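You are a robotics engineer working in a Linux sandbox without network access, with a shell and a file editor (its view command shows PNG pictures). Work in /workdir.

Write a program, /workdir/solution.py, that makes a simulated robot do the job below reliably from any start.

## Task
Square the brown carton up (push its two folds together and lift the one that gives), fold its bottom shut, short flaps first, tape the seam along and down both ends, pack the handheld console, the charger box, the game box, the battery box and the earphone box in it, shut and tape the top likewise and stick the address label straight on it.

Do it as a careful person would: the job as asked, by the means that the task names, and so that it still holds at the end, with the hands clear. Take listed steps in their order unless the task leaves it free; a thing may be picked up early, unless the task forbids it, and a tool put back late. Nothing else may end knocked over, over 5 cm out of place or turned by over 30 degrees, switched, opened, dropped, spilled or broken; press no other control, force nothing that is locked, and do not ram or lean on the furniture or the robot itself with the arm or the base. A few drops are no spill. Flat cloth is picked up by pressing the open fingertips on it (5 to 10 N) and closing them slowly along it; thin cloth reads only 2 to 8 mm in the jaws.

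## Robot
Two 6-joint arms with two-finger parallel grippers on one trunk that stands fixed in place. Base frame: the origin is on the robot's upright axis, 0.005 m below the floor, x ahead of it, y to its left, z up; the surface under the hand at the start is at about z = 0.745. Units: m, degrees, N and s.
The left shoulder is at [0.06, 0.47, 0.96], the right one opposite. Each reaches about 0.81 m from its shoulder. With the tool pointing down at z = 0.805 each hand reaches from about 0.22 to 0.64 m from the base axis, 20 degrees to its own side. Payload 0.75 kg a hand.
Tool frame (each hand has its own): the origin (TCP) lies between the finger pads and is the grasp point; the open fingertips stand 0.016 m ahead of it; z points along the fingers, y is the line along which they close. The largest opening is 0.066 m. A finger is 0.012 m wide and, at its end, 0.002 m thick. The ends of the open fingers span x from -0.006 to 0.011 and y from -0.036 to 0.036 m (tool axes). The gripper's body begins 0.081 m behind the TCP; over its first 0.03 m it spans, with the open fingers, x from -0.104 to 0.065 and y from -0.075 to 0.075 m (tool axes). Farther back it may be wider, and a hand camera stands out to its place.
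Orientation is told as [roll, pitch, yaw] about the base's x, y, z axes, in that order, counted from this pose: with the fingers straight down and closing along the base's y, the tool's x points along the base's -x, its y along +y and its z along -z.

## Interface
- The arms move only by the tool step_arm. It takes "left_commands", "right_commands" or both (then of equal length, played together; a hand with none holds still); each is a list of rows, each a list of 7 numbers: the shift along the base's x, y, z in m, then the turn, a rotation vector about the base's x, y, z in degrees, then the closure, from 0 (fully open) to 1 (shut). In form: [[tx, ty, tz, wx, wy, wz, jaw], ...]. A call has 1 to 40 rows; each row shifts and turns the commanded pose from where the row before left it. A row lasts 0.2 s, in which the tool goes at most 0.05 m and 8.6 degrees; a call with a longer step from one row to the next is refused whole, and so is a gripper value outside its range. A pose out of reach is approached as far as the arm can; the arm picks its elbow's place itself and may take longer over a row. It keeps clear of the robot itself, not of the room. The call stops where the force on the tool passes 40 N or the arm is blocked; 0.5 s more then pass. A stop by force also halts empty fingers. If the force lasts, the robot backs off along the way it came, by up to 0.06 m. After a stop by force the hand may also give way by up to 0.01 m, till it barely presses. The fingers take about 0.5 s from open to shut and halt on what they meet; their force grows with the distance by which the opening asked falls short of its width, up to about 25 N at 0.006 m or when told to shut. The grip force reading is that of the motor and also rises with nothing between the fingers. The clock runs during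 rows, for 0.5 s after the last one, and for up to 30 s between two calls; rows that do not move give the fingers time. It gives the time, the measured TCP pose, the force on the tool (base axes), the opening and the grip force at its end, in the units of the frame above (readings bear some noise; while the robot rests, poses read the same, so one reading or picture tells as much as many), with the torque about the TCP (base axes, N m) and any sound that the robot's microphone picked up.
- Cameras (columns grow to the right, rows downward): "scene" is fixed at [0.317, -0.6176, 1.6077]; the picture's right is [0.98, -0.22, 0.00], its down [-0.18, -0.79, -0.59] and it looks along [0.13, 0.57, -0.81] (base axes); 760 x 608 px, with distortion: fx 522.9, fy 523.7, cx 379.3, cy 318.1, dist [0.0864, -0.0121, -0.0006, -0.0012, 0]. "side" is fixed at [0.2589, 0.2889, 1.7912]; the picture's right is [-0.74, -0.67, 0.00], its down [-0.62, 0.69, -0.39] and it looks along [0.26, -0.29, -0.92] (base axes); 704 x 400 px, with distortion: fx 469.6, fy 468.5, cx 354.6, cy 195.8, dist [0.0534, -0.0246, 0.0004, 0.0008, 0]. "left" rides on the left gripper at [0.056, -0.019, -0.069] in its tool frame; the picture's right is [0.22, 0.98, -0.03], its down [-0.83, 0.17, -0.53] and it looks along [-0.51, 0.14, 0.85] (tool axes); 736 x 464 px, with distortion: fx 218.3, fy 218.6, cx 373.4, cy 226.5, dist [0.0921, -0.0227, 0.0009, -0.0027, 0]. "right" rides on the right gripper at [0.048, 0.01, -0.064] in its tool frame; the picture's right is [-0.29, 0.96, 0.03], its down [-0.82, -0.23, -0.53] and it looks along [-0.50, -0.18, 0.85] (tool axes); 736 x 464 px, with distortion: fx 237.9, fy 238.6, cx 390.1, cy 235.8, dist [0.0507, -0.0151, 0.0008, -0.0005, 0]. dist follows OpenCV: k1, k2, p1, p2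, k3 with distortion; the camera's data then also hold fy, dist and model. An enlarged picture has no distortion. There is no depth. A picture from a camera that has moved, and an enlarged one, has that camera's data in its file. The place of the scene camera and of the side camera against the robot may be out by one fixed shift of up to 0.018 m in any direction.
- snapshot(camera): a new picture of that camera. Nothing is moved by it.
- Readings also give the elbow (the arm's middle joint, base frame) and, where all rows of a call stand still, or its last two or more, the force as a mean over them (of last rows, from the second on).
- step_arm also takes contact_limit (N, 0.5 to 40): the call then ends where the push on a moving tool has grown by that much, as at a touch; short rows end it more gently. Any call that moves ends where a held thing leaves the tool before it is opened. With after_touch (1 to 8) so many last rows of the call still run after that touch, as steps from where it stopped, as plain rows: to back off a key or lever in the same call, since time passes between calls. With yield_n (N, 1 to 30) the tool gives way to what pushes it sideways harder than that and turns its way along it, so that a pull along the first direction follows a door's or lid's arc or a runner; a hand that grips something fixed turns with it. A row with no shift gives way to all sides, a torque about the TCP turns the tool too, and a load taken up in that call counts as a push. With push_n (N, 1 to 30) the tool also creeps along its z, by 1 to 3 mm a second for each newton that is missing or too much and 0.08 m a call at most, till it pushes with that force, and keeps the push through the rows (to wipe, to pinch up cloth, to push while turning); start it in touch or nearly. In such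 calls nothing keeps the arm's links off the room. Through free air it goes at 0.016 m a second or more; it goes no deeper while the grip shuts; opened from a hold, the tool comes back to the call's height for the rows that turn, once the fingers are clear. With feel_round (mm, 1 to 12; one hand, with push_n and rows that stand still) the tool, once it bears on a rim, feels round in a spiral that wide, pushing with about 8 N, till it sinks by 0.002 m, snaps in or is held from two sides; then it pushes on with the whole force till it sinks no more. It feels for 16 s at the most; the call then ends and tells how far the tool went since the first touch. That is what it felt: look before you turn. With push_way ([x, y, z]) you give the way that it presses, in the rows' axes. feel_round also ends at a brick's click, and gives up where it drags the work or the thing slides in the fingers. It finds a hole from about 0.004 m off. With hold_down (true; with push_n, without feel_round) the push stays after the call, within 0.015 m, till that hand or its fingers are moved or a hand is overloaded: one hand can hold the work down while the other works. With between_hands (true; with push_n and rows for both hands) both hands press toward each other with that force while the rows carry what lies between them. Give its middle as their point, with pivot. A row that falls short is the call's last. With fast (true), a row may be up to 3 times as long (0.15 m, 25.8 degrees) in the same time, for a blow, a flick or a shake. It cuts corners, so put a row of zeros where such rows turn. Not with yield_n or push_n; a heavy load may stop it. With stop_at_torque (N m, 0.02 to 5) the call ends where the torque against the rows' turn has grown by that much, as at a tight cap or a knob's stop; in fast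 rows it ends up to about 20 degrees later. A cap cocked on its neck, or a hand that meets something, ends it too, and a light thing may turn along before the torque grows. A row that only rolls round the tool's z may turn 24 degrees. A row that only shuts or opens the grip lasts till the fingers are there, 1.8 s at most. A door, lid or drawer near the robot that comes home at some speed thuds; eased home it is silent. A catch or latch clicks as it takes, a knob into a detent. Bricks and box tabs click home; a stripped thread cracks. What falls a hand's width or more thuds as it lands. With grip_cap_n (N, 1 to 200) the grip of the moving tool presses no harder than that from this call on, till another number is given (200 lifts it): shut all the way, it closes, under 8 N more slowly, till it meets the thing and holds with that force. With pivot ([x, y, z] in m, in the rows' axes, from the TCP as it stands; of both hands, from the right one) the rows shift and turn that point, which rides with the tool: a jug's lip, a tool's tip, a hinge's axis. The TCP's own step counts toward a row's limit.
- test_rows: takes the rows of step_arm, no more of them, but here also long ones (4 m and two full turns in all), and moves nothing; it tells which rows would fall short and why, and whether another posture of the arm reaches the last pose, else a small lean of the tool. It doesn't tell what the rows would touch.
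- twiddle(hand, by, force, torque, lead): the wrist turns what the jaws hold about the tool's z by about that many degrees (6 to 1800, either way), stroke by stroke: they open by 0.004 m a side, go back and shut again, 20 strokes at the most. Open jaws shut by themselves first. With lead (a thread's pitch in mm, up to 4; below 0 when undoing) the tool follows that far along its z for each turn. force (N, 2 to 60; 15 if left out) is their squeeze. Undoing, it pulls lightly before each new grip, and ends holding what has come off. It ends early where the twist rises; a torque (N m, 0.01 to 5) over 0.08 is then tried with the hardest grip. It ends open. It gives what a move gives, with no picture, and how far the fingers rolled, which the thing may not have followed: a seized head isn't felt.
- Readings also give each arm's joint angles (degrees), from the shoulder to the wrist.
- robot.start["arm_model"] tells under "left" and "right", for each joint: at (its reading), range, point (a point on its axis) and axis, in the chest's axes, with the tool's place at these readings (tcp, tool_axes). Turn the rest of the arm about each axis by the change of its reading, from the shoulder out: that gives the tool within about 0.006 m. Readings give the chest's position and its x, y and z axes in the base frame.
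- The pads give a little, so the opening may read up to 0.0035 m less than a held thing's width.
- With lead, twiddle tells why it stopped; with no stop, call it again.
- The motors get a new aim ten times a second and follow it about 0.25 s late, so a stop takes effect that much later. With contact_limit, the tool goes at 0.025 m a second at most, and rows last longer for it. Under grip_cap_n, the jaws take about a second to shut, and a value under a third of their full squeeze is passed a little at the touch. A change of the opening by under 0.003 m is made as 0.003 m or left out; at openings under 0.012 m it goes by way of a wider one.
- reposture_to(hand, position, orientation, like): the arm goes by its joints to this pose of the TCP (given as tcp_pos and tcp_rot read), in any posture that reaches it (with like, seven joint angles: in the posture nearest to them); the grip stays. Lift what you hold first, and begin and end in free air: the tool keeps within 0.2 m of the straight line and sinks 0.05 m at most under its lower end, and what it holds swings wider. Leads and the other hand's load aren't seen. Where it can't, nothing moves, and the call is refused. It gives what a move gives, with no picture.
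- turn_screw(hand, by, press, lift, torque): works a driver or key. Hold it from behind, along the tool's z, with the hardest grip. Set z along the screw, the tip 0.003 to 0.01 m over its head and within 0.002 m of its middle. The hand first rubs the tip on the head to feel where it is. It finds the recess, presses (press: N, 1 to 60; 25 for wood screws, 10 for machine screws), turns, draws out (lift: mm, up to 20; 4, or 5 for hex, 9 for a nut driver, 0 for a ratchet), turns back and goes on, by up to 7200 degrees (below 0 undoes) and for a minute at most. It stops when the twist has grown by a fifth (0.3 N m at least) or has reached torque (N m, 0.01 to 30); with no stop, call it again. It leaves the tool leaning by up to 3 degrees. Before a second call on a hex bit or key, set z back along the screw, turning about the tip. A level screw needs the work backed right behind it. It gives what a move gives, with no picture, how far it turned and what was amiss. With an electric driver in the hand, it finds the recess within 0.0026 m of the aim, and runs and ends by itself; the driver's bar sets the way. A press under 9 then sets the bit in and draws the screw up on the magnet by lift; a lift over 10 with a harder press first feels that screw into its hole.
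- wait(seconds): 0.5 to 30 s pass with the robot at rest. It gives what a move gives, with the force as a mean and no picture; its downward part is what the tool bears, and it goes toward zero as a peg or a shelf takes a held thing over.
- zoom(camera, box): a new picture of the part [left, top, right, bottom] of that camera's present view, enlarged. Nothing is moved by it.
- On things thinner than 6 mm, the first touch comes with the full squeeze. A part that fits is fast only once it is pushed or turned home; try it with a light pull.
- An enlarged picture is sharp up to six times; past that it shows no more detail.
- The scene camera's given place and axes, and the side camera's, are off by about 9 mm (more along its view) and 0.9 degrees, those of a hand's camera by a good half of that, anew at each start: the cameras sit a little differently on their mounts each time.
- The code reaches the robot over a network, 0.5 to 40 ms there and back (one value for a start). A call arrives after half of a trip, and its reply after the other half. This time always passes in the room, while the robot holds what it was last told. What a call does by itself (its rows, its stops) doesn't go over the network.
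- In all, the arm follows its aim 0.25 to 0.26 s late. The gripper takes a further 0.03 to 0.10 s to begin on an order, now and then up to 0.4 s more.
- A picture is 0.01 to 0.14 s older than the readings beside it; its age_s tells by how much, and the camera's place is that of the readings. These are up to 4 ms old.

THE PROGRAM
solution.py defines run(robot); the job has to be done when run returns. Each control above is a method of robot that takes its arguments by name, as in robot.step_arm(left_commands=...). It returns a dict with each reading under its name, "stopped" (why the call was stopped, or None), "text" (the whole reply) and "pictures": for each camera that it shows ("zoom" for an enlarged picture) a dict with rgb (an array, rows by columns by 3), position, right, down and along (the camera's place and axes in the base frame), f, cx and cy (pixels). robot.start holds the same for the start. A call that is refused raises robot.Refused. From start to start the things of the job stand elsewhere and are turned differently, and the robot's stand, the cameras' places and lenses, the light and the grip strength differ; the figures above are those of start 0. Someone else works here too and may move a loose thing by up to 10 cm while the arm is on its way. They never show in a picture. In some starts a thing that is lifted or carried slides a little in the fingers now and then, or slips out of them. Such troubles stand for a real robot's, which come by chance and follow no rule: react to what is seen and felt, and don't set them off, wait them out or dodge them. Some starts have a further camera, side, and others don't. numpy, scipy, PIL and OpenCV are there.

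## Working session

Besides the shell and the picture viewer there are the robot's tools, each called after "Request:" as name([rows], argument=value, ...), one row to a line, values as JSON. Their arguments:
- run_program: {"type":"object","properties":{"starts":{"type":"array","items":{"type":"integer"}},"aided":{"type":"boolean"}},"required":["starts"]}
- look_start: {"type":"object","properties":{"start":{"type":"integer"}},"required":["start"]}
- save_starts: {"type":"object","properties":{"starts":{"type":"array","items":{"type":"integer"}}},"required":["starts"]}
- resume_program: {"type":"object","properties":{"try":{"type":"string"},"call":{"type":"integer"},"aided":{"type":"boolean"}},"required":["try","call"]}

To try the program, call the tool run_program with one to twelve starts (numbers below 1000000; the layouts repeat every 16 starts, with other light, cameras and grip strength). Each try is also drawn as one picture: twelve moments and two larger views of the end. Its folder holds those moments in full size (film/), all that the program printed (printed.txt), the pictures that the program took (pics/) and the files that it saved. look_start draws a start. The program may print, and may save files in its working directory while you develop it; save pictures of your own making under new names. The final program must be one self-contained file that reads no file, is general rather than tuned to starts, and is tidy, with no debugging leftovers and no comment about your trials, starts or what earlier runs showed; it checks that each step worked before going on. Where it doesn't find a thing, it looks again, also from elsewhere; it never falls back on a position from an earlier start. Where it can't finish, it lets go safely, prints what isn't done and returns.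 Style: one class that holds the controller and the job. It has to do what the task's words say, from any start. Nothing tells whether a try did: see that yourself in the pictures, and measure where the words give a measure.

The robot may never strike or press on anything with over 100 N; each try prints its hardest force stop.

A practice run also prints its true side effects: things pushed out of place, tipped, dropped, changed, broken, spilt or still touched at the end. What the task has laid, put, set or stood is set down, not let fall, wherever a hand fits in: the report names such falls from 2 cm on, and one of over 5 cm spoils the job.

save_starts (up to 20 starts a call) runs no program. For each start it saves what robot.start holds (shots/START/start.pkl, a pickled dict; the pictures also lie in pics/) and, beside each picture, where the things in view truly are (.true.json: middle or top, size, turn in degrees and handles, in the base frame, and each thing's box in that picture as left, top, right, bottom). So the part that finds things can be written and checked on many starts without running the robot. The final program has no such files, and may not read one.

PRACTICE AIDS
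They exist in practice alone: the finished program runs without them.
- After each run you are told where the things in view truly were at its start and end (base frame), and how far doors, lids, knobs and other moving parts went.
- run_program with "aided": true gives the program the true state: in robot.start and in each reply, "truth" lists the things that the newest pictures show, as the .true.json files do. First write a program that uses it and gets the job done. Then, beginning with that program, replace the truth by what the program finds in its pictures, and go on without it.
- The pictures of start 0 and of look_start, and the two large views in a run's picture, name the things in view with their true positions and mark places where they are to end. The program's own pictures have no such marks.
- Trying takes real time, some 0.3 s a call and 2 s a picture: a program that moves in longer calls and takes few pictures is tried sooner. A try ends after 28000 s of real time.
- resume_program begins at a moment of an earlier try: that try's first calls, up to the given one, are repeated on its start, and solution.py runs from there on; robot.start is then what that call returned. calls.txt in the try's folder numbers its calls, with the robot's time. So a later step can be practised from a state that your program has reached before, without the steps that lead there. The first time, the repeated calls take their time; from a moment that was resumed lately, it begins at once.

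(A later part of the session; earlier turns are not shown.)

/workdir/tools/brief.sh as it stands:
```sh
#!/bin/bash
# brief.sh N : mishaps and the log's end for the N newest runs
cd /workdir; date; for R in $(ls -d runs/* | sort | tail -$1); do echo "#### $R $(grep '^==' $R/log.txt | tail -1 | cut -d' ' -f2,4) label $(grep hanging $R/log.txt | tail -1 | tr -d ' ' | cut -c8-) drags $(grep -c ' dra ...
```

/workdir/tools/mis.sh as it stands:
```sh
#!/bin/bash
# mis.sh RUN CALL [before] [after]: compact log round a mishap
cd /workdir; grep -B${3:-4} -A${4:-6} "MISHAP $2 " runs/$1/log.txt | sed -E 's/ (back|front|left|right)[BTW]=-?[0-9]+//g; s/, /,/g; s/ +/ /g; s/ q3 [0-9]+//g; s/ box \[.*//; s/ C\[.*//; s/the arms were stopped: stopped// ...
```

Request:
run_program(starts=[67,69,54,56,59,60], aided=true)

```text
start 67: the program ran to its end; ended at 1063 s after 604 calls; force stops 0; side effects: handheld console was let fall 3 cm into its place; charger box was let fall 4 cm into its place; battery box was let fall 3 cm into its place; earphone box was let fall 3 cm into its place; picture: runs/104_start67/film.png
truly, at the start (base frame, m): brown carton middle [0.487, 0.044, 0.751], turned -101.0 degrees; handheld console middle [0.553, 0.242, 0.767], turned 154.0 degrees; brown carton inside top [0.444, 0.053, 0.827], turned -101.0 degrees; charger box middle [0.659, 0.319, 0.773], turned -67.0 degrees; game box middle [0.548, 0.349, 0.766], turned -35.0 degrees; battery box middle [0.68, 0.433, 0.767], turned 139.0 degrees; earphone box middle [0.575, 0.471, 0.769], turned -85.0 degrees; address label middle [0.291, -0.361, 0.832], turned -104.0 degrees; brown carton back bottom flap middle [0.371, -0.086, 0.76], turned to 0.0 degrees (shut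 90.0, open 0.0); brown carton right bottom flap middle [0.368, -0.121, 0.753], turned to -0.0 degrees (shut 90.0, open 0.0); brown carton front bottom flap middle [0.4, 0.061, 0.751], turned to 0.0 degrees (shut 90.0, open 0.0); brown carton back wall middle [0.458, -0.103, 0.76], turned to 178.0 degrees (shut 90.0, open 0.0); brown carton left bottom flap middle [0.411, 0.095, 0.757], turned to 0.0 degrees (shut 90.0, open 0.0); brown carton right wall middle [0.451, -0.138, 0.753], turned to 2.0 degrees (shut 90.0, open 0.0); brown carton left wall middle [0.494, 0.078, 0.757], turned to 2.0 degrees (shut 90.0, open 0.0); red tape gun middle [0.376, -0.261, 0.786], turned -14.0 degrees
truly, at the end (base frame, m): brown carton middle [0.506, 0.037, 0.801], turned -68.0 degrees; handheld console middle [0.419, 0.063, 0.766], turned -158.0 degrees; brown carton inside top [0.435, 0.008, 0.757], turned -68.0 degrees; charger box middle [0.411, -0.008, 0.769], turned 22.0 degrees; game box middle [0.467, -0.038, 0.765], turned 27.0 degrees; battery box middle [0.479, 0.021, 0.762], turned -157.0 degrees; earphone box middle [0.476, 0.021, 0.785], turned -68.0 degrees; address label middle [0.408, 0.002, 0.854], turned -157.0 degrees; brown carton left top flap middle [0.408, 0.076, 0.848], turned to 90.0 degrees (shut 90.0, open 0.0); brown carton left wall middle [0.393, 0.111, 0.801], turned to 89.5 degrees (shut 90.0, open 0.0); brown carton back top flap middle [0.399, -0.007, 0.852], turned to 90.3 degrees (shut 90.0, open 0.0); brown carton front top flap middle [0.471, 0.023, 0.852], turned to 90.2 degrees (shut 90.0, open 0.0); brown carton back wall middle [0.364, -0.022, 0.801], turned to 90.5 degrees (shut 90.0, open 0.0); brown carton left bottom flap middle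 [0.408, 0.076, 0.754], turned to 89.7 degrees (shut 90.0, open 0.0); label feeder middle [0.315, -0.369, 0.794], turned -103.0 degrees; brown carton right top flap middle [0.462, -0.061, 0.848], turned to 90.0 degrees (shut 90.0, open 0.0)
truly, parts that move: brown carton back bottom flap turns from 90 (shut) to 0 (open) degrees: 0 at the start, -2.7 to 90.3 on the way, 90 at the end; brown carton right bottom flap turns from 90 (shut) to 0 (open) degrees: -0 at the start, -0 to 140.4 on the way, 89.7 at the end; brown carton front bottom flap turns from 90 (shut) to 0 (open) degrees: 0 at the start, 0 to 90.3 on the way, 90 at the end; brown carton back wall turns from 90 (shut) to 0 (open) degrees: 178 at the start, 45 to 178 on the way, 90.5 at the end; brown carton left bottom flap turns from 90 (shut) to 0 (open) degrees: 0 at the start, 0 to 141.1 on the way, 89.7 at the end; brown carton right wall turns from 90 (shut) to 0 (open) degrees: 2 at the start, 2 to 135 on the way, 89.5 at the end; brown carton left wall turns from 90 (shut) to 0 (open) degrees: 2 at the start, 2 to 89.6 on the way, 89.5 at the end; brown carton right top flap turns from 90 (shut) to 0 (open) degrees: -0 at the start, -0 to 141 on the way, 90 at the end

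start 69: the program ran to its end; ended at 971 s after 539 calls; force stops 0; side effects: none; picture: runs/104_start69/film.png
truly, at the start (base frame, m): brown carton middle [0.47, 0.054, 0.746], turned -92.0 degrees; handheld console middle [0.485, 0.475, 0.762], turned 163.0 degrees; brown carton inside top [0.425, 0.055, 0.823], turned -92.0 degrees; charger box middle [0.451, 0.376, 0.769], turned 103.0 degrees; game box middle [0.564, 0.378, 0.761], turned 110.0 degrees; battery box middle [0.482, 0.258, 0.762], turned -174.0 degrees; earphone box middle [0.587, 0.277, 0.765], turned -155.0 degrees; address label middle [0.418, -0.393, 0.828], turned -88.0 degrees; brown carton back bottom flap middle [0.377, -0.093, 0.755], turned to 0.0 degrees (shut 90.0, open 0.0); black job board middle [0.542, 0.367, 0.748], turned -172.0 degrees; brown carton right bottom flap middle [0.379, -0.128, 0.749], turned to -0.0 degrees (shut 90.0, open 0.0); brown carton back wall middle [0.465, -0.096, 0.755], turned to 178.0 degrees (shut 90.0, open 0.0); brown carton front bottom flap middle [0.381, 0.057, 0.746], turned to 0.0 degrees (shut 90.0, open 0.0); brown carton right wall middle [0.464, -0.131, 0.749], turned to 2.0 degrees (shut 90.0, open 0.0); brown carton left bottom flap middle [0.386, 0.092, 0.753], turned to 0.0 degrees (shut 90.0, open 0.0); brown carton left wall middle [0.471, 0.089, 0.753], turned to 2.0 degrees (shut 90.0, open 0.0)
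truly, at the end (base frame, m): brown carton middle [0.514, 0.039, 0.797], turned -68.0 degrees; handheld console middle [0.418, 0.073, 0.762], turned -159.0 degrees; brown carton inside top [0.443, 0.011, 0.752], turned -68.0 degrees; charger box middle [0.414, -0.005, 0.764], turned -159.0 degrees; game box middle [0.489, -0.049, 0.76], turned -158.0 degrees; battery box middle [0.483, 0.023, 0.758], turned -158.0 degrees; earphone box middle [0.479, 0.024, 0.78], turned -158.0 degrees; address label middle [0.419, 0.001, 0.849], turned -157.0 degrees; brown carton left top flap middle [0.416, 0.078, 0.844], turned to 89.9 degrees (shut 90.0, open 0.0); brown carton back top flap middle [0.408, -0.005, 0.847], turned to 90.2 degrees (shut 90.0, open 0.0); brown carton left wall middle [0.401, 0.113, 0.797], turned to 89.3 degrees (shut 90.0, open 0.0); brown carton front top flap middle [0.479, 0.025, 0.847], turned to 90.2 degrees (shut 90.0, open 0.0); brown carton back wall middle [0.372, -0.02, 0.797], turned to 90.7 degrees (shut 90.0, open 0.0); brown carton left bottom flap middle [0.416, 0.078, 0.75], turned to 89.7 degrees (shut 90.0, open 0.0); brown carton right top flap middle [0.471, -0.059, 0.844], turned to 89.9 degrees (shut 90.0, open 0.0); brown carton back bottom flap middle [0.408, -0.005, 0.746], turned to 90.0 degrees (shut 90.0, open 0.0)
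truly, parts that move: brown carton back bottom flap turns from 90 (shut) to 0 (open) degrees: 0 at the start, -2.5 to 90.3 on the way, 90 at the end; brown carton right bottom flap turns from 90 (shut) to 0 (open) degrees: -0 at the start, -0 to 140.8 on the way, 89.7 at the end; brown carton back wall turns from 90 (shut) to 0 (open) degrees: 178 at the start, 45 to 178 on the way, 90.7 at the end; brown carton front bottom flap turns from 90 (shut) to 0 (open) degrees: 0 at the start, -1.5 to 90.3 on the way, 90 at the end; brown carton right wall turns from 90 (shut) to 0 (open) degrees: 2 at the start, 2 to 135 on the way, 89.3 at the end; brown carton left bottom flap turns from 90 (shut) to 0 (open) degrees: 0 at the start, 0 to 141.8 on the way, 89.7 at the end; brown carton left wall turns from 90 (shut) to 0 (open) degrees: 2 at the start, 2 to 89.7 on the way, 89.3 at the end; brown carton back top flap turns from 90 (shut) to 0 (open) degrees: 0 at the start, -105.4 to 90.3 on the way, 90.2 at the end

start 54: the program ran to its end; ended at 958 s after 536 calls; force stops 0; side effects: none; picture: runs/104_start54/film.png
truly, at the start (base frame, m): handheld console middle [0.311, 0.454, 0.756], turned 94.0 degrees; brown carton inside top [0.425, 0.16, 0.817], turned -95.0 degrees; charger box middle [0.391, 0.411, 0.763], turned -95.0 degrees; game box middle [0.377, 0.539, 0.755], turned -41.0 degrees; battery box middle [0.486, 0.427, 0.756], turned 58.0 degrees; earphone box middle [0.504, 0.542, 0.759], turned -32.0 degrees; address label middle [0.461, -0.351, 0.821], turned -83.0 degrees; brown carton back bottom flap middle [0.368, 0.015, 0.749], turned to 0.0 degrees (shut 90.0, open 0.0); brown carton right bottom flap middle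 [0.368, -0.021, 0.743], turned to -0.0 degrees (shut 90.0, open 0.0); brown carton front bottom flap middle [0.381, 0.164, 0.74], turned to 0.0 degrees (shut 90.0, open 0.0); brown carton back wall middle [0.456, 0.007, 0.749], turned to 178.0 degrees (shut 90.0, open 0.0); brown carton right wall middle [0.453, -0.028, 0.743], turned to 2.0 degrees (shut 90.0, open 0.0); brown carton left bottom flap middle [0.388, 0.199, 0.746], turned to 0.0 degrees (shut 90.0, open 0.0); black job board middle [0.413, 0.493, 0.742], turned -84.0 degrees; brown carton left wall middle [0.472, 0.191, 0.746], turned to 2.0 degrees (shut 90.0, open 0.0); brown carton back top flap middle [0.545, -0.001, 0.749], turned to 0.0 degrees (shut 90.0, open 0.0)
truly, at the end (base frame, m): brown carton middle [0.511, 0.036, 0.791], turned -68.0 degrees; handheld console middle [0.413, 0.069, 0.755], turned -159.0 degrees; brown carton inside top [0.44, 0.007, 0.746], turned -68.0 degrees; charger box middle [0.41, -0.007, 0.759], turned -159.0 degrees; game box middle [0.485, -0.052, 0.755], turned 21.0 degrees; battery box middle [0.477, 0.02, 0.752], turned 22.0 degrees; earphone box middle [0.477, 0.018, 0.775], turned 22.0 degrees; address label middle [0.416, -0.005, 0.843], turned -158.0 degrees; brown carton left top flap middle [0.413, 0.075, 0.837], turned to 90.0 degrees (shut 90.0, open 0.0); brown carton left wall middle [0.398, 0.11, 0.791], turned to 89.5 degrees (shut 90.0, open 0.0); brown carton back top flap middle [0.405, -0.008, 0.841], turned to 90.3 degrees (shut 90.0, open 0.0); brown carton front top flap middle [0.476, 0.021, 0.841], turned to 90.2 degrees (shut 90.0, open 0.0); brown carton left bottom flap middle [0.413, 0.075, 0.744], turned to 89.7 degrees (shut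 90.0, open 0.0); brown carton back wall middle [0.369, -0.023, 0.791], turned to 90.5 degrees (shut 90.0, open 0.0); brown carton right top flap middle [0.468, -0.062, 0.837], turned to 90.0 degrees (shut 90.0, open 0.0); brown carton back bottom flap middle [0.405, -0.008, 0.74], turned to 90.0 degrees (shut 90.0, open 0.0)
truly, parts that move: brown carton back bottom flap turns from 90 (shut) to 0 (open) degrees: 0 at the start, -2.6 to 90.3 on the way, 90 at the end; brown carton right bottom flap turns from 90 (shut) to 0 (open) degrees: -0 at the start, -0 to 140.6 on the way, 89.7 at the end; brown carton front bottom flap turns from 90 (shut) to 0 (open) degrees: 0 at the start, -1.1 to 90.3 on the way, 90 at the end; brown carton back wall turns from 90 (shut) to 0 (open) degrees: 178 at the start, 45 to 178 on the way, 90.5 at the end; brown carton right wall turns from 90 (shut) to 0 (open) degrees: 2 at the start, 2 to 135 on the way, 89.5 at the end; brown carton left bottom flap turns from 90 (shut) to 0 (open) degrees: 0 at the start, 0 to 141 on the way, 89.7 at the end; brown carton left wall turns from 90 (shut) to 0 (open) degrees: 2 at the start, 2 to 89.8 on the way, 89.5 at the end; brown carton back top flap turns from 90 (shut) to 0 (open) degrees: 0 at the start, -103.9 to 90.3 on the way, 90.3 at the end

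start 56: the program ran to its end; ended at 966 s after 540 calls; force stops 1, the hardest at 40 N; side effects: none; picture: runs/104_start56/film.png
truly, at the start (base frame, m): brown carton middle [0.452, 0.12, 0.748], turned -93.0 degrees; handheld console middle [0.583, 0.411, 0.764], turned -120.0 degrees; brown carton inside top [0.407, 0.122, 0.825], turned -93.0 degrees; charger box middle [0.527, 0.51, 0.771], turned -109.0 degrees; game box middle [0.475, 0.414, 0.763], turned -74.0 degrees; battery box middle [0.435, 0.529, 0.764], turned 3.0 degrees; earphone box middle [0.363, 0.417, 0.767], turned -28.0 degrees; address label middle [0.435, -0.358, 0.83], turned -85.0 degrees; black job board middle [0.473, 0.452, 0.751], turned 72.0 degrees; label feeder middle [0.461, -0.356, 0.792], turned -85.0 degrees; red plug middle [0.616, -0.725, 0.752], turned -18.0 degrees; black plug middle [0.647, -0.707, 0.752], turned 57.0 degrees; cream job board middle [0.495, -0.295, 0.751], turned -85.0 degrees; brown carton left bottom flap middle [0.369, 0.16, 0.755], turned to 0.0 degrees (shut 90.0, open 0.0); white plug middle [0.715, -0.669, 0.752], turned 1.0 degrees; brown carton left wall middle [0.454, 0.155, 0.755], turned to 2.0 degrees (shut 90.0, open 0.0)
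truly, at the end (base frame, m): brown carton middle [0.517, 0.038, 0.799], turned -68.0 degrees; handheld console middle [0.419, 0.072, 0.764], turned -158.0 degrees; brown carton inside top [0.446, 0.009, 0.754], turned -68.0 degrees; charger box middle [0.417, -0.006, 0.767], turned -159.0 degrees; game box middle [0.492, -0.053, 0.763], turned 21.0 degrees; battery box middle [0.484, 0.026, 0.76], turned 21.0 degrees; earphone box middle [0.481, 0.022, 0.783], turned 23.0 degrees; address label middle [0.419, -0.004, 0.851], turned -157.0 degrees; brown carton left top flap middle [0.418, 0.077, 0.846], turned to 90.0 degrees (shut 90.0, open 0.0); brown carton left wall middle [0.403, 0.112, 0.799], turned to 89.5 degrees (shut 90.0, open 0.0); brown carton back top flap middle [0.41, -0.006, 0.849], turned to 90.3 degrees (shut 90.0, open 0.0); brown carton front top flap middle [0.481, 0.024, 0.849], turned to 90.3 degrees (shut 90.0, open 0.0); brown carton back wall middle [0.375, -0.021, 0.799], turned to 90.5 degrees (shut 90.0, open 0.0); brown carton left bottom flap middle [0.418, 0.077, 0.752], turned to 89.7 degrees (shut 90.0, open 0.0); brown carton right top flap middle [0.474, -0.059, 0.846], turned to 90.0 degrees (shut 90.0, open 0.0); brown carton back bottom flap middle [0.41, -0.006, 0.748], turned to 90.0 degrees (shut 90.0, open 0.0)
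truly, parts that move: brown carton left bottom flap turns from 90 (shut) to 0 (open) degrees: 0 at the start, 0 to 141.9 on the way, 89.7 at the end; brown carton left wall turns from 90 (shut) to 0 (open) degrees: 2 at the start, 2 to 89.7 on the way, 89.5 at the end; brown carton front bottom flap turns from 90 (shut) to 0 (open) degrees: 0 at the start, -1.5 to 90.3 on the way, 90 at the end; brown carton left top flap turns from 90 (shut) to 0 (open) degrees: 0 at the start, 0 to 141.5 on the way, 90 at the end; brown carton right bottom flap turns from 90 (shut) to 0 (open) degrees: -0 at the start, -0 to 141 on the way, 89.7 at the end; brown carton back bottom flap turns from 90 (shut) to 0 (open) degrees: 0 at the start, -2.4 to 90.3 on the way, 90 at the end; brown carton right wall turns from 90 (shut) to 0 (open) degrees: 2 at the start, 2 to 135 on the way, 89.5 at the end; brown carton back wall turns from 90 (shut) to 0 (open) degrees: 178 at the start, 45 to 178 on the way, 90.5 at the end

start 59: the program ran to its end; ended at 1002 s after 565 calls; force stops 0; side effects: none; picture: runs/104_start59/film.png
truly, at the start (base frame, m): brown carton middle [0.381, 0.1, 0.736], turned -90.0 degrees; handheld console middle [0.709, 0.311, 0.752], turned -112.0 degrees; brown carton inside top [0.336, 0.1, 0.813], turned -90.0 degrees; charger box middle [0.627, 0.412, 0.758], turned 138.0 degrees; game box middle [0.57, 0.315, 0.751], turned 171.0 degrees; battery box middle [0.541, 0.457, 0.752], turned 16.0 degrees; earphone box middle [0.489, 0.376, 0.755], turned -109.0 degrees; address label middle [0.339, -0.36, 0.818], turned -92.0 degrees; brown carton back wall middle [0.38, -0.05, 0.745], turned to 178.0 degrees (shut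 90.0, open 0.0); brown carton back bottom flap middle [0.291, -0.05, 0.745], turned to 0.0 degrees (shut 90.0, open 0.0); brown carton right bottom flap middle [0.295, -0.085, 0.739], turned to -0.0 degrees (shut 90.0, open 0.0); brown carton back top flap middle [0.468, -0.051, 0.745], turned to 0.0 degrees (shut 90.0, open 0.0); brown carton front bottom flap middle [0.292, 0.1, 0.736], turned to 0.0 degrees (shut 90.0, open 0.0); brown carton left wall middle [0.381, 0.135, 0.743], turned to 2.0 degrees (shut 90.0, open 0.0); brown carton left bottom flap middle [0.296, 0.135, 0.743], turned to 0.0 degrees (shut 90.0, open 0.0); red tape gun middle [0.402, -0.244, 0.771], turned -2.0 degrees
truly, at the end (base frame, m): brown carton middle [0.51, 0.04, 0.787], turned -68.0 degrees; handheld console middle [0.41, 0.076, 0.751], turned -157.0 degrees; brown carton inside top [0.438, 0.011, 0.742], turned -68.0 degrees; charger box middle [0.409, -0.001, 0.754], turned -159.0 degrees; game box middle [0.484, -0.046, 0.75], turned -160.0 degrees; battery box middle [0.474, 0.025, 0.747], turned 22.0 degrees; earphone box middle [0.477, 0.027, 0.769], turned -67.0 degrees; address label middle [0.413, 0.002, 0.839], turned -159.0 degrees; brown carton left top flap middle [0.411, 0.079, 0.834], turned to 90.0 degrees (shut 90.0, open 0.0); brown carton left wall middle [0.397, 0.114, 0.787], turned to 89.2 degrees (shut 90.0, open 0.0); brown carton back top flap middle [0.403, -0.005, 0.837], turned to 90.3 degrees (shut 90.0, open 0.0); brown carton front top flap middle [0.474, 0.026, 0.837], turned to 90.2 degrees (shut 90.0, open 0.0); brown carton back wall middle [0.368, -0.019, 0.787], turned to 90.8 degrees (shut 90.0, open 0.0); brown carton left bottom flap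 middle [0.411, 0.079, 0.74], turned to 89.7 degrees (shut 90.0, open 0.0); brown carton right top flap middle [0.466, -0.058, 0.834], turned to 90.0 degrees (shut 90.0, open 0.0); brown carton back bottom flap middle [0.403, -0.005, 0.736], turned to 90.0 degrees (shut 90.0, open 0.0)
truly, parts that move: brown carton back wall turns from 90 (shut) to 0 (open) degrees: 178 at the start, 45 to 178 on the way, 90.8 at the end; brown carton back bottom flap turns from 90 (shut) to 0 (open) degrees: 0 at the start, -2.3 to 90.3 on the way, 90 at the end; brown carton right bottom flap turns from 90 (shut) to 0 (open) degrees: -0 at the start, -0 to 140.7 on the way, 89.7 at the end; brown carton back top flap turns from 90 (shut) to 0 (open) degrees: 0 at the start, -105.4 to 90.3 on the way, 90.3 at the end; brown carton front bottom flap turns from 90 (shut) to 0 (open) degrees: 0 at the start, 0 to 90.3 on the way, 90 at the end; brown carton left wall turns from 90 (shut) to 0 (open) degrees: 2 at the start, 2 to 135 on the way, 89.2 at the end; brown carton left bottom flap turns from 90 (shut) to 0 (open) degrees: 0 at the start, 0 to 141.6 on the way, 89.7 at the end; brown carton left top flap turns from 90 (shut) to 0 (open) degrees: 0 at the start, 0 to 141.5 on the way, 90 at the end

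start 60: the program ran to its end; ended at 1015 s after 675 calls; force stops 0; side effects: none; picture: runs/104_start60/film.png
truly, at the start (base frame, m): brown carton middle [0.41, 0.162, 0.746], turned -71.0 degrees; handheld console middle [0.452, 0.543, 0.762], turned -89.0 degrees; brown carton inside top [0.368, 0.148, 0.822], turned -71.0 degrees; charger box middle [0.362, 0.587, 0.768], turned -131.0 degrees; game box middle [0.354, 0.485, 0.76], turned 161.0 degrees; battery box middle [0.258, 0.606, 0.761], turned -165.0 degrees; earphone box middle [0.245, 0.484, 0.764], turned 23.0 degrees; address label middle [0.408, -0.341, 0.827], turned -72.0 degrees; brown carton back bottom flap middle [0.376, -0.008, 0.755], turned to 0.0 degrees (shut 90.0, open 0.0); brown carton right bottom flap middle [0.391, -0.04, 0.748], turned to -0.0 degrees (shut 90.0, open 0.0); brown carton back wall middle [0.46, 0.021, 0.755], turned to 178.0 degrees (shut 90.0, open 0.0); brown carton front bottom flap middle [0.326, 0.133, 0.746], turned to 0.0 degrees (shut 90.0, open 0.0); brown carton right wall middle [0.471, -0.012, 0.748], turned to 2.0 degrees (shut 90.0, open 0.0); brown carton left bottom flap middle [0.318, 0.168, 0.752], turned to 0.0 degrees (shut 90.0, open 0.0); brown carton left wall middle [0.399, 0.196, 0.752], turned to 2.0 degrees (shut 90.0, open 0.0); brown carton back top flap middle [0.543, 0.05, 0.755], turned to 0.0 degrees (shut 90.0, open 0.0)
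truly, at the end (base frame, m): brown carton middle [0.512, 0.042, 0.796], turned -95.0 degrees; handheld console middle [0.443, 0.115, 0.761], turned -4.0 degrees; brown carton inside top [0.435, 0.049, 0.752], turned -95.0 degrees; charger box middle [0.403, 0.048, 0.764], turned -5.0 degrees; game box middle [0.451, -0.026, 0.76], turned 173.0 degrees; battery box middle [0.258, 0.606, 0.761], turned -165.0 degrees; earphone box middle [0.245, 0.484, 0.764], turned 23.0 degrees; address label middle [0.408, -0.341, 0.827], turned -72.0 degrees; brown carton right top flap middle [0.426, -0.064, 0.881], turned to -0.0 degrees (shut 90.0, open 0.0); brown carton back top flap middle [0.325, 0.056, 0.865], turned to -60.8 degrees (shut 90.0, open 0.0); brown carton right wall middle [0.426, -0.064, 0.796], turned to 89.3 degrees (shut 90.0, open 0.0); black job board middle [0.349, 0.531, 0.748], turned 93.0 degrees; red tape gun middle [0.437, -0.207, 0.781], turned 5.0 degrees; label feeder middle [0.432, -0.333, 0.789], turned -72.0 degrees; brown carton back wall middle [0.358, 0.053, 0.796], turned to 90.7 degrees (shut 90.0, open 0.0); cream job board middle [0.451, -0.265, 0.748], turned -72.0 degrees
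truly, parts that move: brown carton back bottom flap turns from 90 (shut) to 0 (open) degrees: 0 at the start, -2.8 to 90.3 on the way, 90.2 at the end; brown carton right bottom flap turns from 90 (shut) to 0 (open) degrees: -0 at the start, -0 to 141 on the way, 89.9 at the end; brown carton back wall turns from 90 (shut) to 0 (open) degrees: 178 at the start, 45 to 178 on the way, 90.7 at the end; brown carton front bottom flap turns from 90 (shut) to 0 (open) degrees: 0 at the start, 0 to 90.3 on the way, 90.2 at the end; brown carton right wall turns from 90 (shut) to 0 (open) degrees: 2 at the start, 2 to 135 on the way, 89.3 at the end; brown carton left bottom flap turns from 90 (shut) to 0 (open) degrees: 0 at the start, 0 to 141.3 on the way, 89.9 at the end; brown carton left wall turns from 90 (shut) to 0 (open) degrees: 2 at the start, 2 to 89.7 on the way, 89.3 at the end; brown carton back top flap turns from 90 (shut) to 0 (open) degrees: 0 at the start, -103 to 2 on the way, -60.8 at the end
```

```bash
cd /workdir; tools/brief.sh 6
```

```text
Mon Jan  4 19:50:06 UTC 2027
#### runs/104_start54 end 536 label [2.1,-0.9,-0.5][0,-1,0][0.56]#79 drags 0 tapes 2
pack MISHAP 273 the left hand has missed the charger box
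#### runs/104_start56 end 540 label [-1.3,-0.4,-0.2][-1,2,1][0.48]#75 drags 0 tapes 2
open MISHAP 90 in row 4 (right hand):  at 40 N 
#### runs/104_start59 end 565 label [1.0,2.6,-0.3][-3,3,-1][0.59]#81 drags 1 tapes 2
#### runs/104_start60 pack 258 label  drags 15 tapes 1
pack !! 332 ["left hand out of reach, approached as far as the arm can: row 6 (row 6: the arm would meet the robot's body; short by 0.007 m and 0.0 degrees)"]
pack MISHAP 332 the arms were stopped: left hand out of reach, approached as far as the arm can: row 6 (row 6: the arm would meet the robot's body; short by 0.007 m and 0
pack !! 355 ["left hand out of reach, approached as far as the arm can: row 6 (row 6: the arm would meet the robot's body; short by 0.009 m and 0.0 degrees)"]
pack MISHAP 355 the arms were stopped: left hand out of reach, approached as far as the arm can: row 6 (row 6: the arm would meet the robot's body; short by 0.009 m and 0
pack !! 378 ["left hand out of reach, approached as far as the arm can: row 6 (row 6: the arm would meet the robot's body; short by 0.008 m and 0.0 degrees)"]
pack MISHAP 378 the arms were stopped: left hand out of reach, approached as far as the arm can: row 6 (row 6: the arm would meet the robot's body; short by 0.008 m and 0
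pack !! 401 ["left hand out of reach, approached as far as the arm can: row 6 (row 6: the arm would meet the robot's body; short by 0.008 m and 0.0 degrees)"]
pack MISHAP 401 the arms were stopped: left hand out of reach, approached as far as the arm can: row 6 (row 6: the arm would meet the robot's body; short by 0.008 m and 0
#### runs/104_start67 end 604 label [-0.7,4.5,0.4][-8,4,1][0.71]#89 drags 2 tapes 2
#### runs/104_start69 end 539 label [2.2,2.6,0.9][3,4,2][0.64]#80 drags 1 tapes 2
```

```bash
cd /workdir; R=runs/104_start60; grep '^  wall' $R/log.txt; grep -B5 -A1 'MISHAP 332' $R/log.txt | cut -c1-120; grep -E '^  drag' $R/log.txt | head -3; echo; R=runs/104_start67; awk '/^== splay/,/^== short2/' $R/log.txt | sed 's/ [a-z]*[BTW]=[-0-9]*//g' | cut -c1-140 | sed -n '8,42p'
```

```text
  wall [590, 744, 7, 741] boards [[455, -262, -71, 741], [346, 534, -86, 740]] table 741.5 744.0
  inside gam[75, 21, 18]/0
  drag battery box [ 0.254  0.608 15.882] [ 0.244  0.591 15.882]
   331 l [254, 606, 828] err [0, -3, -3] F [0, 0, -4] w16.3/0 q3 157 backT=-60 backW=90 rightW=89 C[512, 42, 796] -95/90
  !! 332 ["left hand out of reach, approached as far as the arm can: row 6 (row 6: the arm would meet the robot's body; 
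   332 l [256, 609, 778] err [12, 18, -43] F [4, -1, 10] w16.3/0 q3 159 backT=-60 backW=90 rightW=89 C[512, 42, 796] -95
  MISHAP 332 the arms were stopped: left hand out of reach, approached as far as the arm can: row 6 (row 6: the arm woul
   332 l [256, 609, 778] err [0, 0, 0] F [2, 0, -2] w16.3/0 q3 158 r [321, -171, 1050] err [-1, -2, -1] F [-4, -4, -4] w
  drag battery box [ 0.254  0.608 15.882] [ 0.244  0.591 15.882]
  drag battery box [ 0.254  0.609 16.133] [ 0.244  0.592 16.133]
  drag battery box [ 0.254  0.608 15.881] [ 0.244  0.591 15.881]

   279 l [558, 43, 844] err [2, -6, 14] F [1, -1, 4] w0.0/23 q3 68 r [297, 51, 837] err [2, 3, 6] F [1, 0, 3] w0.0/25 q3 93 C[500, 47, 801] 
   281 l [544, 48, 965] err [1, 0, 0] F [1, -1, 0] w0.0/23 q3 61 r [308, 49, 965] err [0, 1, 0] F [2, 1, 1] w0.0/25 q3 81 C[499, 47, 801] -9
   282 l [325, 223, 1054] err [1, -1, 0] F [0, 0, -1] w65.8/0 q3 91 r [322, -163, 1055] err [0, 0, -1] F [2, 1, 0] w66.0/0 q3 81 C[499, 47, 
  carton [431, 50, -93, 1, 10, 6, -63, -61] err [9, 0, 0, -1, -37, -32, 0, 0] [0.27] #31
== items call 286 t 522 cpu 52
   287 l [389, 354, 1039] err [-1, 2, -2] F [1, -1, -1] w65.8/0 q3 86 C[499, 47, 801] -93/90
   289 l [394, 462, 1042] err [0, 0, 1] F [0, 1, -1] w65.8/0 q3 91 C[499, 47, 801] -93/90
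  items han[7, 1, -1, -4] cha[8, 0, -1, -6] gam[7, 1, 1, -5] bat[8, 1, 0, -6] ear[8, 2, 0, -5] [0.38, 0.23, 0.14, 0.14, 0.16, 0.11, 0.36, 0.
== pack call 292 t 527 cpu 55
   293 l [562, 245, 827] err [2, -1, 3] F [2, -2, 0] w65.8/0 q3 59 C[499, 47, 801] -93/90
  item handheld console [560, 246, -23, 99, 8, 0, 0, 0] [7, 2, 1, -3] [0.54]
   295 l [560, 245, 796] err [0, -1, 1] F [0, 0, 0] w65.8/0 q3 61 C[499, 47, 801] -93/90
   296 l [560, 245, 761] err [0, -1, 0] F [-1, 0, 0] w65.8/0 q3 62 C[499, 47, 801] -93/90
   297 l [560, 245, 759] err [0, -1, -1] F [1, -1, 2] w54.2/11 q3 62 C[499, 47, 801] -93/90
  clasp the handheld console [52.6, 54.2]
   298 l [560, 246, 822] err [0, 0, -3] F [2, -1, -2] w54.2/12 q3 59 C[499, 47, 801] -93/90
   299 l [433, 81, 961] err [0, 1, -1] F [1, -1, -1] w54.2/11 q3 63 C[499, 47, 801] -93/90
   300 l [436, 117, 801] err [1, -2, 5] F [-1, 2, 2] w54.2/11 q3 48 C[500, 68, 801] -92/90
   301 l [439, 117, 800] err [4, -2, 29] F [-6, 3, 29] w54.0/11 q3 49 C[501, 67, 801] -92/90
   302 l [441, 118, 802] err [6, -2, 31] F [-15, 14, 29] w59.0/0 q3 49 C[502, 66, 801] -92/90
   303 l [433, 79, 962] err [0, -1, 0] F [0, 1, -1] w65.0/0 q3 63 C[501, 67, 801] -93/90
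   304 l [325, 224, 1055] err [0, 0, -1] F [1, -1, 0] w65.0/0 q3 92 r [324, -165, 1057] err [1, -1, 2] F [-2, -3, -3] w66.0/0 q3 81 C[501, 6
  carton [432, 71, -93, 0, 11, 4, -64, -60] err [8, 1, 0, 0, -25, -42, -1, 2] [0.28] #36
   309 l [435, 120, 977] err [1, -1, 1] F [1, -1, 0] w65.0/0 q3 69 C[501, 67, 801] -93/90
   311 l [390, 352, 1040] err [-1, -1, -1] F [0, 1, -2] w65.0/0 q3 86 C[501, 67, 801] -93/90
   313 l [394, 462, 1041] err [0, 0, 0] F [0, 0, -1] w65.0/0 q3 91 C[501, 67, 801] -93/90
  item handheld console [440, 122, -4, 98, 5, 0, 0, 0] [6, -2, -1, -6] [0.38]
  items cha[8, 1, -1, -5] gam[7, 1, 0, -6] bat[9, 1, -1, -7] ear[8, 1, 0, -5] [0.22, 0.16, 0.13, 0.15, 0.11, 0.14, 0.17, 0.2, 0.57, 0.51, 0.
  inside han[-53, -1, 20]/0
  drag charger box [  0.667   0.32  -67.514] [  0.617   0.406 -67.514]
   317 l [667, 320, 850] err [0, 1, 4] F [1, 0, 0] w16.0/0 q3 70 C[501, 67, 801] -93/90
   318 l [616, 407, 835] err [0, 1, -1] F [2, -1, -1] w16.0/0 q3 78 C[501, 67, 801] -93/90
   319 l [324, 228, 1051] err [-2, 1, -3] F [1, 0, -1] w66.0/0 q3 91 r [323, -161, 1056] err [0, 0, -2] F [0, 0, -1] w66.0/0 q3 82 C[501, 67
  carton [433, 71, -93, 1, 10, 4, -62, -60] err [9, 0, 0, 0, -26, -42, 1, 1] [0.28] #41
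   324 l [436, 121, 977] err [0, 1, 1] F [2, 0, 1] w66.0/0 q3 69 C[501, 67, 801] -93/90
```

```bash
cd /workdir; tools/mis.sh 104_start56 90 4 1; tools/mis.sh 104_start54 273 6 1
```

```text
 87 l [474,238,752] err [-1,1,1] F [-6,3,4] w65.6/0 r [426,-156,750] err [0,-1,-2] F [2,2,1] w65.9/0
 88 l [476,231,751] err [2,0,1] F [9,18,7] w65.6/0 r [425,-144,751] err [-1,5,-1] F [-5,-22,2] w65.9/0
 89 l [475,232,752] err [1,1,-1] F [2,28,3] w65.3/0 r [427,-142,767] err [1,7,-2] F [-3,-25,-1] w65.9/0
 90 l [476,233,752] err [2,1,-1] F [4,-2,5] w65.6/0 r [428,-142,767] err [0,-1,-27] F [6,6,4] w65.9/0
 MISHAP 90  in row 4 (right hand): the force on the tool passed its limit at 40 N (the readings are from after the stop)
 90 l [476,233,752] err [0,0,0] F [2,0,-1] w65.6/0 r [428,-142,767] err [0,0,0] F [4,4,-3] w65.9/0
 inside han[-69,-6,17]/0
 269 l [393,411,829] err [0,0,-1] F [0,1,-1] w64.0/0
 item charger
 271 l [392,410,799] err [0,0,0] F [0,0,-1] w64.0/0
 272 l [392,411,765] err [0,0,1] F [1,0,-2] w64.0/0
 273 l [391,411,763] err [-1,0,-1] F [-2,0,-2] w0.0/0
 MISHAP 273 the left hand has missed the charger box
 273 l [391,411,763] err [-1,0,-1] F [-2,0,-2] w0.0/0 r [329,-164,1048] err [1,-1,1] F [1,3,3] w65.9/0
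```

```bash
cd /workdir; grep '^  item charger' runs/104_start54/log.txt | cut -c1-100; R=runs/104_start67; grep adjust $R/log.txt; awk '/^== flip/,/^== items/' $R/log.txt | sed 's/ [a-z]*[BW]=[-0-9]*//g; s/q3 [0-9]*//g; s/, /,/g; s/  */ /g' | cut -c1-190 | head -42
```

```text
  item charger box [392, 411, 86, 101, 8, 0, 0, 0] [1, 0, 1, 0] [0.7]
  item charger box [337, 458, 84, 101, 8, 0, 0, 0] [2, 0, 1, 0] [0.74]
  item charger box [393, 52, -3, 103, 1, 0, 0, 0] [2, -1, 0, -2] [0.54]
adjust 3443 2250 472 656
== flip call 229 t 398 cpu 42
 230 l [294,35,882] err [0,0,1] F [0,0,-1] w0.0/25 r [507,-126,882] err [0,0,1] F [5,2,0] w0.0/25 leftT=1 C[345,-106,875] -37/90
 231 l [426,191,880] err [1,0,-1] F [1,1,-1] w0.0/25 r [425,-80,880] err [0,1,-1] F [0,-1,-1] w0.0/25 leftT=1 C[340,55,875] -91/90
 232 l [425,197,1011] err [0,1,0] F [1,0,-1] w0.0/25 r [425,-87,1012] err [0,-1,1] F [1,1,0] w0.0/25 C[340,55,875] -91/90
 233 l [325,221,1057] err [0,0,0] F [-1,0,-1] w65.8/0 r [324,-160,1058] err [1,0,-1] F [1,1,0] w65.8/0 leftT=1 C[340,55,875] -91/90
 carton [425,54,-91,-2,82,85,58,34] err [8,0,0,-2,-8,-5,-32,-56] [0.32] #26
 238 l [423,188,858] err [1,0,-1] F [1,-1,-1] w0.0/24 r [419,-81,859] err [0,0,0] F [1,0,-2] w0.0/24 leftT=1 C[340,55,875] -91/90
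 239 l [424,168,876] err [2,-1,0] F [-1,21,-3] w0.0/24 r [421,-61,876] err [1,1,0] F [-1,-21,-3] w0.0/24 leftT=1 C[342,54,891] -90/90
 240 l [453,169,896] err [-2,-1,0] F [-1,20,-2] w0.0/24 r [455,-60,895] err [0,0,-1] F [1,-21,-1] w0.0/24 leftT=1 C[458,54,971] -90/180
 241 l [456,194,856] err [1,-1,0] F [0,0,-1] w0.0/23 r [456,-85,856] err [1,0,0] F [-2,1,-1] w0.0/24 leftT=1 C[459,54,904] -91/180
 242 l [454,209,957] err [-1,-1,1] F [1,0,-1] w0.0/24 r [455,-100,955] err [0,0,-1] F [-2,0,-2] w0.0/24 leftT=1 C[459,54,904] -91/180
 243 l [325,225,1054] err [1,1,-1] F [1,0,-1] w66.0/0 r [321,-163,1056] err [0,0,-1] F [0,1,0] w65.8/0 leftT=1 C[459,54,904] -91/180
 lies [466,49,-91,92] err [7,-5,0,3] [0.25,0.15,0.09] #27
 248 l [320,72,901] err [-1,-1,0] F [0,0,-2] w53.0/0 backT=1 leftT=1 C[459,54,904] -91/180
 249 l [366,73,902] err [-1,1,1] F [0,0,-2] w53.0/0 backT=1 leftT=1 C[459,54,904] -91/180
 250 l [367,72,901] err [0,0,0] F [0,-1,-1] w2.5/32 backT=1 frontT=1 leftT=1 C[460,54,904] -91/180
 clasp the flap [4.0,2.5]
 251 l [499,77,926] err [-1,2,2] F [1,-1,-1] w2.2/32 backT=1 frontT=-2 leftT=1 C[491,62,827] -90/92
 252 l [500,76,901] err [1,0,4] F [0,0,0] w2.2/32 backT=1 leftT=1 C[492,60,802] -90/90
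 253 l [499,77,897] err [0,1,-1] F [-7,4,-3] w13.2/0 backT=1 leftT=1 C[492,60,801] -90/90
 254 l [499,115,946] err [-1,0,-1] F [-5,3,-2] w52.2/0 backT=1 leftT=1 C[492,60,801] -90/90
 255 l [324,224,1055] err [0,0,0] F [-1,0,-1] w66.0/0 r [322,-164,1057] err [0,0,1] F [1,1,1] w65.8/0 backT=1 leftT=1 C[492,60,801] -90/90
 stands [425,58,-90,-1,84,80,92,89] [0.12,0.26,0.27] #28
 260 l [420,194,859] err [0,1,0] F [0,-1,-1] w0.0/25 r [422,-77,859] err [1,0,0] F [1,1,-2] w0.0/26 backT=1 leftT=1 C[492,60,801] -90/90
 261 l [422,172,876] err [2,-1,0] F [0,19,-3] w0.0/26 r [421,-54,876] err [0,3,0] F [0,-22,-2] w0.0/25 backT=1 leftT=7 rightT=10 C[495,58,817] -90/90
 262 l [446,150,904] err [-9,-20,8] F [2,2,0] w0.0/25 r [441,-40,905] err [-14,20,9] F [2,-2,1] w0.0/26 leftT=18 rightT=17 C[501,51,801] -93/90
 263 l [455,194,857] err [0,-1,1] F [0,0,-2] w0.0/26 r [455,-85,855] err [0,0,-1] F [-1,-1,-1] w0.0/25 leftT=47 rightT=37 C[502,66,801] -94/90
 264 l [454,209,956] err [-1,-1,0] F [0,1,-1] w0.0/26 r [454,-101,956] err [-1,-1,0] F [0,0,-1] w0.0/25 leftT=47 rightT=37 C[502,66,801] -94/90
 265 l [324,224,1055] err [1,0,1] F [2,-1,1] w66.0/0 r [323,-163,1057] err [1,0,1] F [2,2,1] w66.0/0 leftT=47 rightT=37 C[502,66,801] -94/90
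 stands [432,71,-94,1,10,4,-2,5] err [7,1,0,-1,-37,-34,-2,4] [0.13,0.26,0.21] #29
== splay call 269 t 482 cpu 51
 270 l [442,206,828] err [1,2,1] F [0,-1,0] w0.0/22 r [423,-62,826] err [0,1,-1] F [0,-1,-1] w0.0/25 leftT=47 rightT=37 C[502,66,801] -94/90
 271 l [425,189,827] err [0,-2,0] F [0,1,-1] w0.0/22 r [425,-81,826] err [0,0,-1] F [0,0,-1] w0.0/25 leftT=47 rightT=37 C[495,54,801] -90/90
 272 l [425,195,956] err [0,-1,-1] F [1,0,-1] w0.0/23 r [426,-87,956] err [1,-1,-1] F [1,1,-1] w0.0/25 leftT=47 rightT=37 C[495,54,801] -90/90
 273 l [324,224,1055] err [0,0,0] F [1,0,0] w65.8/0 r [322,-164,1056] err [0,-1,0] F [1,1,0] w66.0/0 leftT=47 rightT=37 C[495,54,801] -90/90
 carton [426,54,-90,1,10,5,-1,5] err [7,1,0,0,-38,-33,0,4] [0.29] #30
 278 l [479,48,960] err [0,0,1] F [1,-1,-1] w0.0/23 r [372,49,961] err [0,1,1] F [1,2,0] w0.0/25 leftT=47 rightT=37 C[495,54,801] -90/90
 279 l [558,43,844] err [2,-6,14] F [1,-1,4] w0.0/23 r [297,51,837] err [2,3,6] F [1,0,3] w0.0/25 backT=-103 frontT=-103 leftT=47 rightT=37 C[500,47,801] -93/90
 281 l [544,48,965] err [1,0,0] F [1,-1,0] w0.0/23 r [308,49,965] err [0,1,0] F [2,1,1] w0.0/25 backT=-61 frontT=-62 leftT=47 rightT=37 C[499,47,801] -93/90
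 282 l [325,223,1054] err [1,-1,0] F [0,0,-1] w65.8/0 r [322,-163,1055] err [0,0,-1] F [2,1,0] w66.0/0 backT=-61 leftT=47 rightT=37 C[499,47,801] -93/90
 carton [431,50,-93,1,10,6,-63,-61] err [9,0,0,-1,-37,-32,0,0] [0.27] #31
== items call 286 t 522 cpu 52
```

```bash
cd /workdir; for R in 104_start56 $(grep -l 'MISHAP.*40 N' runs/097*/log.txt | cut -d/ -f2); do awk '/^== open/,/^== square/' runs/$R/log.txt | sed 's/q3 /q/g; s/w6[56].[0-9]\/0//g; s/backW=[0-9]* leftW=[0-9]*//; s/, /,/g; s/  */ /g' | grep -E 'F \[[-0-9]*,(1[0-9]|[23][0-9]),|MISHAP' -A1 | grep -v '^--' | cut -c1-170; done; sed -n 88,92p runs/104_start56/calls.txt | cut -c1-300
```

```text
 88 l [476,231,751] err [2,0,1] F [9,18,7] q92 r [425,-144,751] err [-1,5,-1] F [-5,-22,2] q77 rightW=2
 89 l [475,232,752] err [1,1,-1] F [2,28,3] q92 r [427,-142,767] err [1,7,-2] F [-3,-25,-1] q77 rightW=7
 90 l [476,233,752] err [2,1,-1] F [4,-2,5] q92 r [428,-142,767] err [0,-1,-27] F [6,6,4] q73 rightW=2
 MISHAP 90 the arms were stopped: stopped in row 4 (right hand): the force on the tool passed its limit at 40 N (the readings are from after the stop); the commanded pose
 90 l [476,233,752] err [0,0,0] F [2,0,-1] q91 r [428,-142,767] err [0,0,0] F [4,4,-3] q75 rightW=2
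 111 l [473,237,751] err [1,-1,1] F [4,21,8] q93 r [428,-140,751] err [-2,4,0] F [-2,-19,1] q75 rightW=2
 112 l [472,237,751] err [0,0,-1] F [3,29,6] q93 r [430,-138,767] err [-1,6,-2] F [-3,-28,0] q74 rightW=8
 113 l [474,236,753] err [2,-2,1] F [3,12,-3] q93 r [431,-133,796] err [0,3,1] F [-2,-12,1] q71 rightW=19
 114 l [467,195,759] err [2,-2,2] F [1,5,-3] q100 r [464,-59,894] err [-1,-1,2] F [1,-4,4] q51 rightW=83
 81 l [476,232,737] err [0,-1,1] F [3,19,8] q91 r [433,-143,738] err [-3,6,0] F [-2,-19,1] q74 rightW=2
 82 l [476,233,737] err [-1,0,-1] F [4,29,5] q91 r [435,-140,756] err [-1,8,2] F [-5,-30,1] q74 rightW=8
 83 l [476,233,737] err [-1,0,-1] F [3,-1,3] q91 r [436,-140,754] err [-1,-1,-27] F [8,6,3] q71 rightW=2
 MISHAP 83 the arms were stopped: stopped in row 4 (right hand): the force on the tool passed its limit at 40 N (the readings are from after the stop); the commanded pose
 83 l [476,233,737] err [0,0,0] F [2,0,-3] q92 r [436,-140,754] err [0,0,0] F [6,4,-3] q73 rightW=2
 104 l [475,239,737] err [0,-1,1] F [5,22,7] q93 r [437,-137,738] err [-2,6,0] F [-5,-23,2] q72 rightW=2
 105 l [475,240,737] err [1,1,-1] F [8,28,5] q93 r [440,-134,756] err [1,9,2] F [-5,-31,0] q72 rightW=8
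 106 l [476,238,740] err [1,-2,1] F [0,14,-3] q93 r [439,-130,782] err [0,4,2] F [-1,-12,0] q69 rightW=19
 107 l [467,195,745] err [2,-2,2] F [2,3,-2] q100 r [465,-56,881] err [0,2,3] F [3,-1,3] q53 rightW=83
88 104.6 s step_arm
89 106.4 s step_arm
90 107.6 s step_arm
91 107.6 s zoom
92 107.7 s zoom
```

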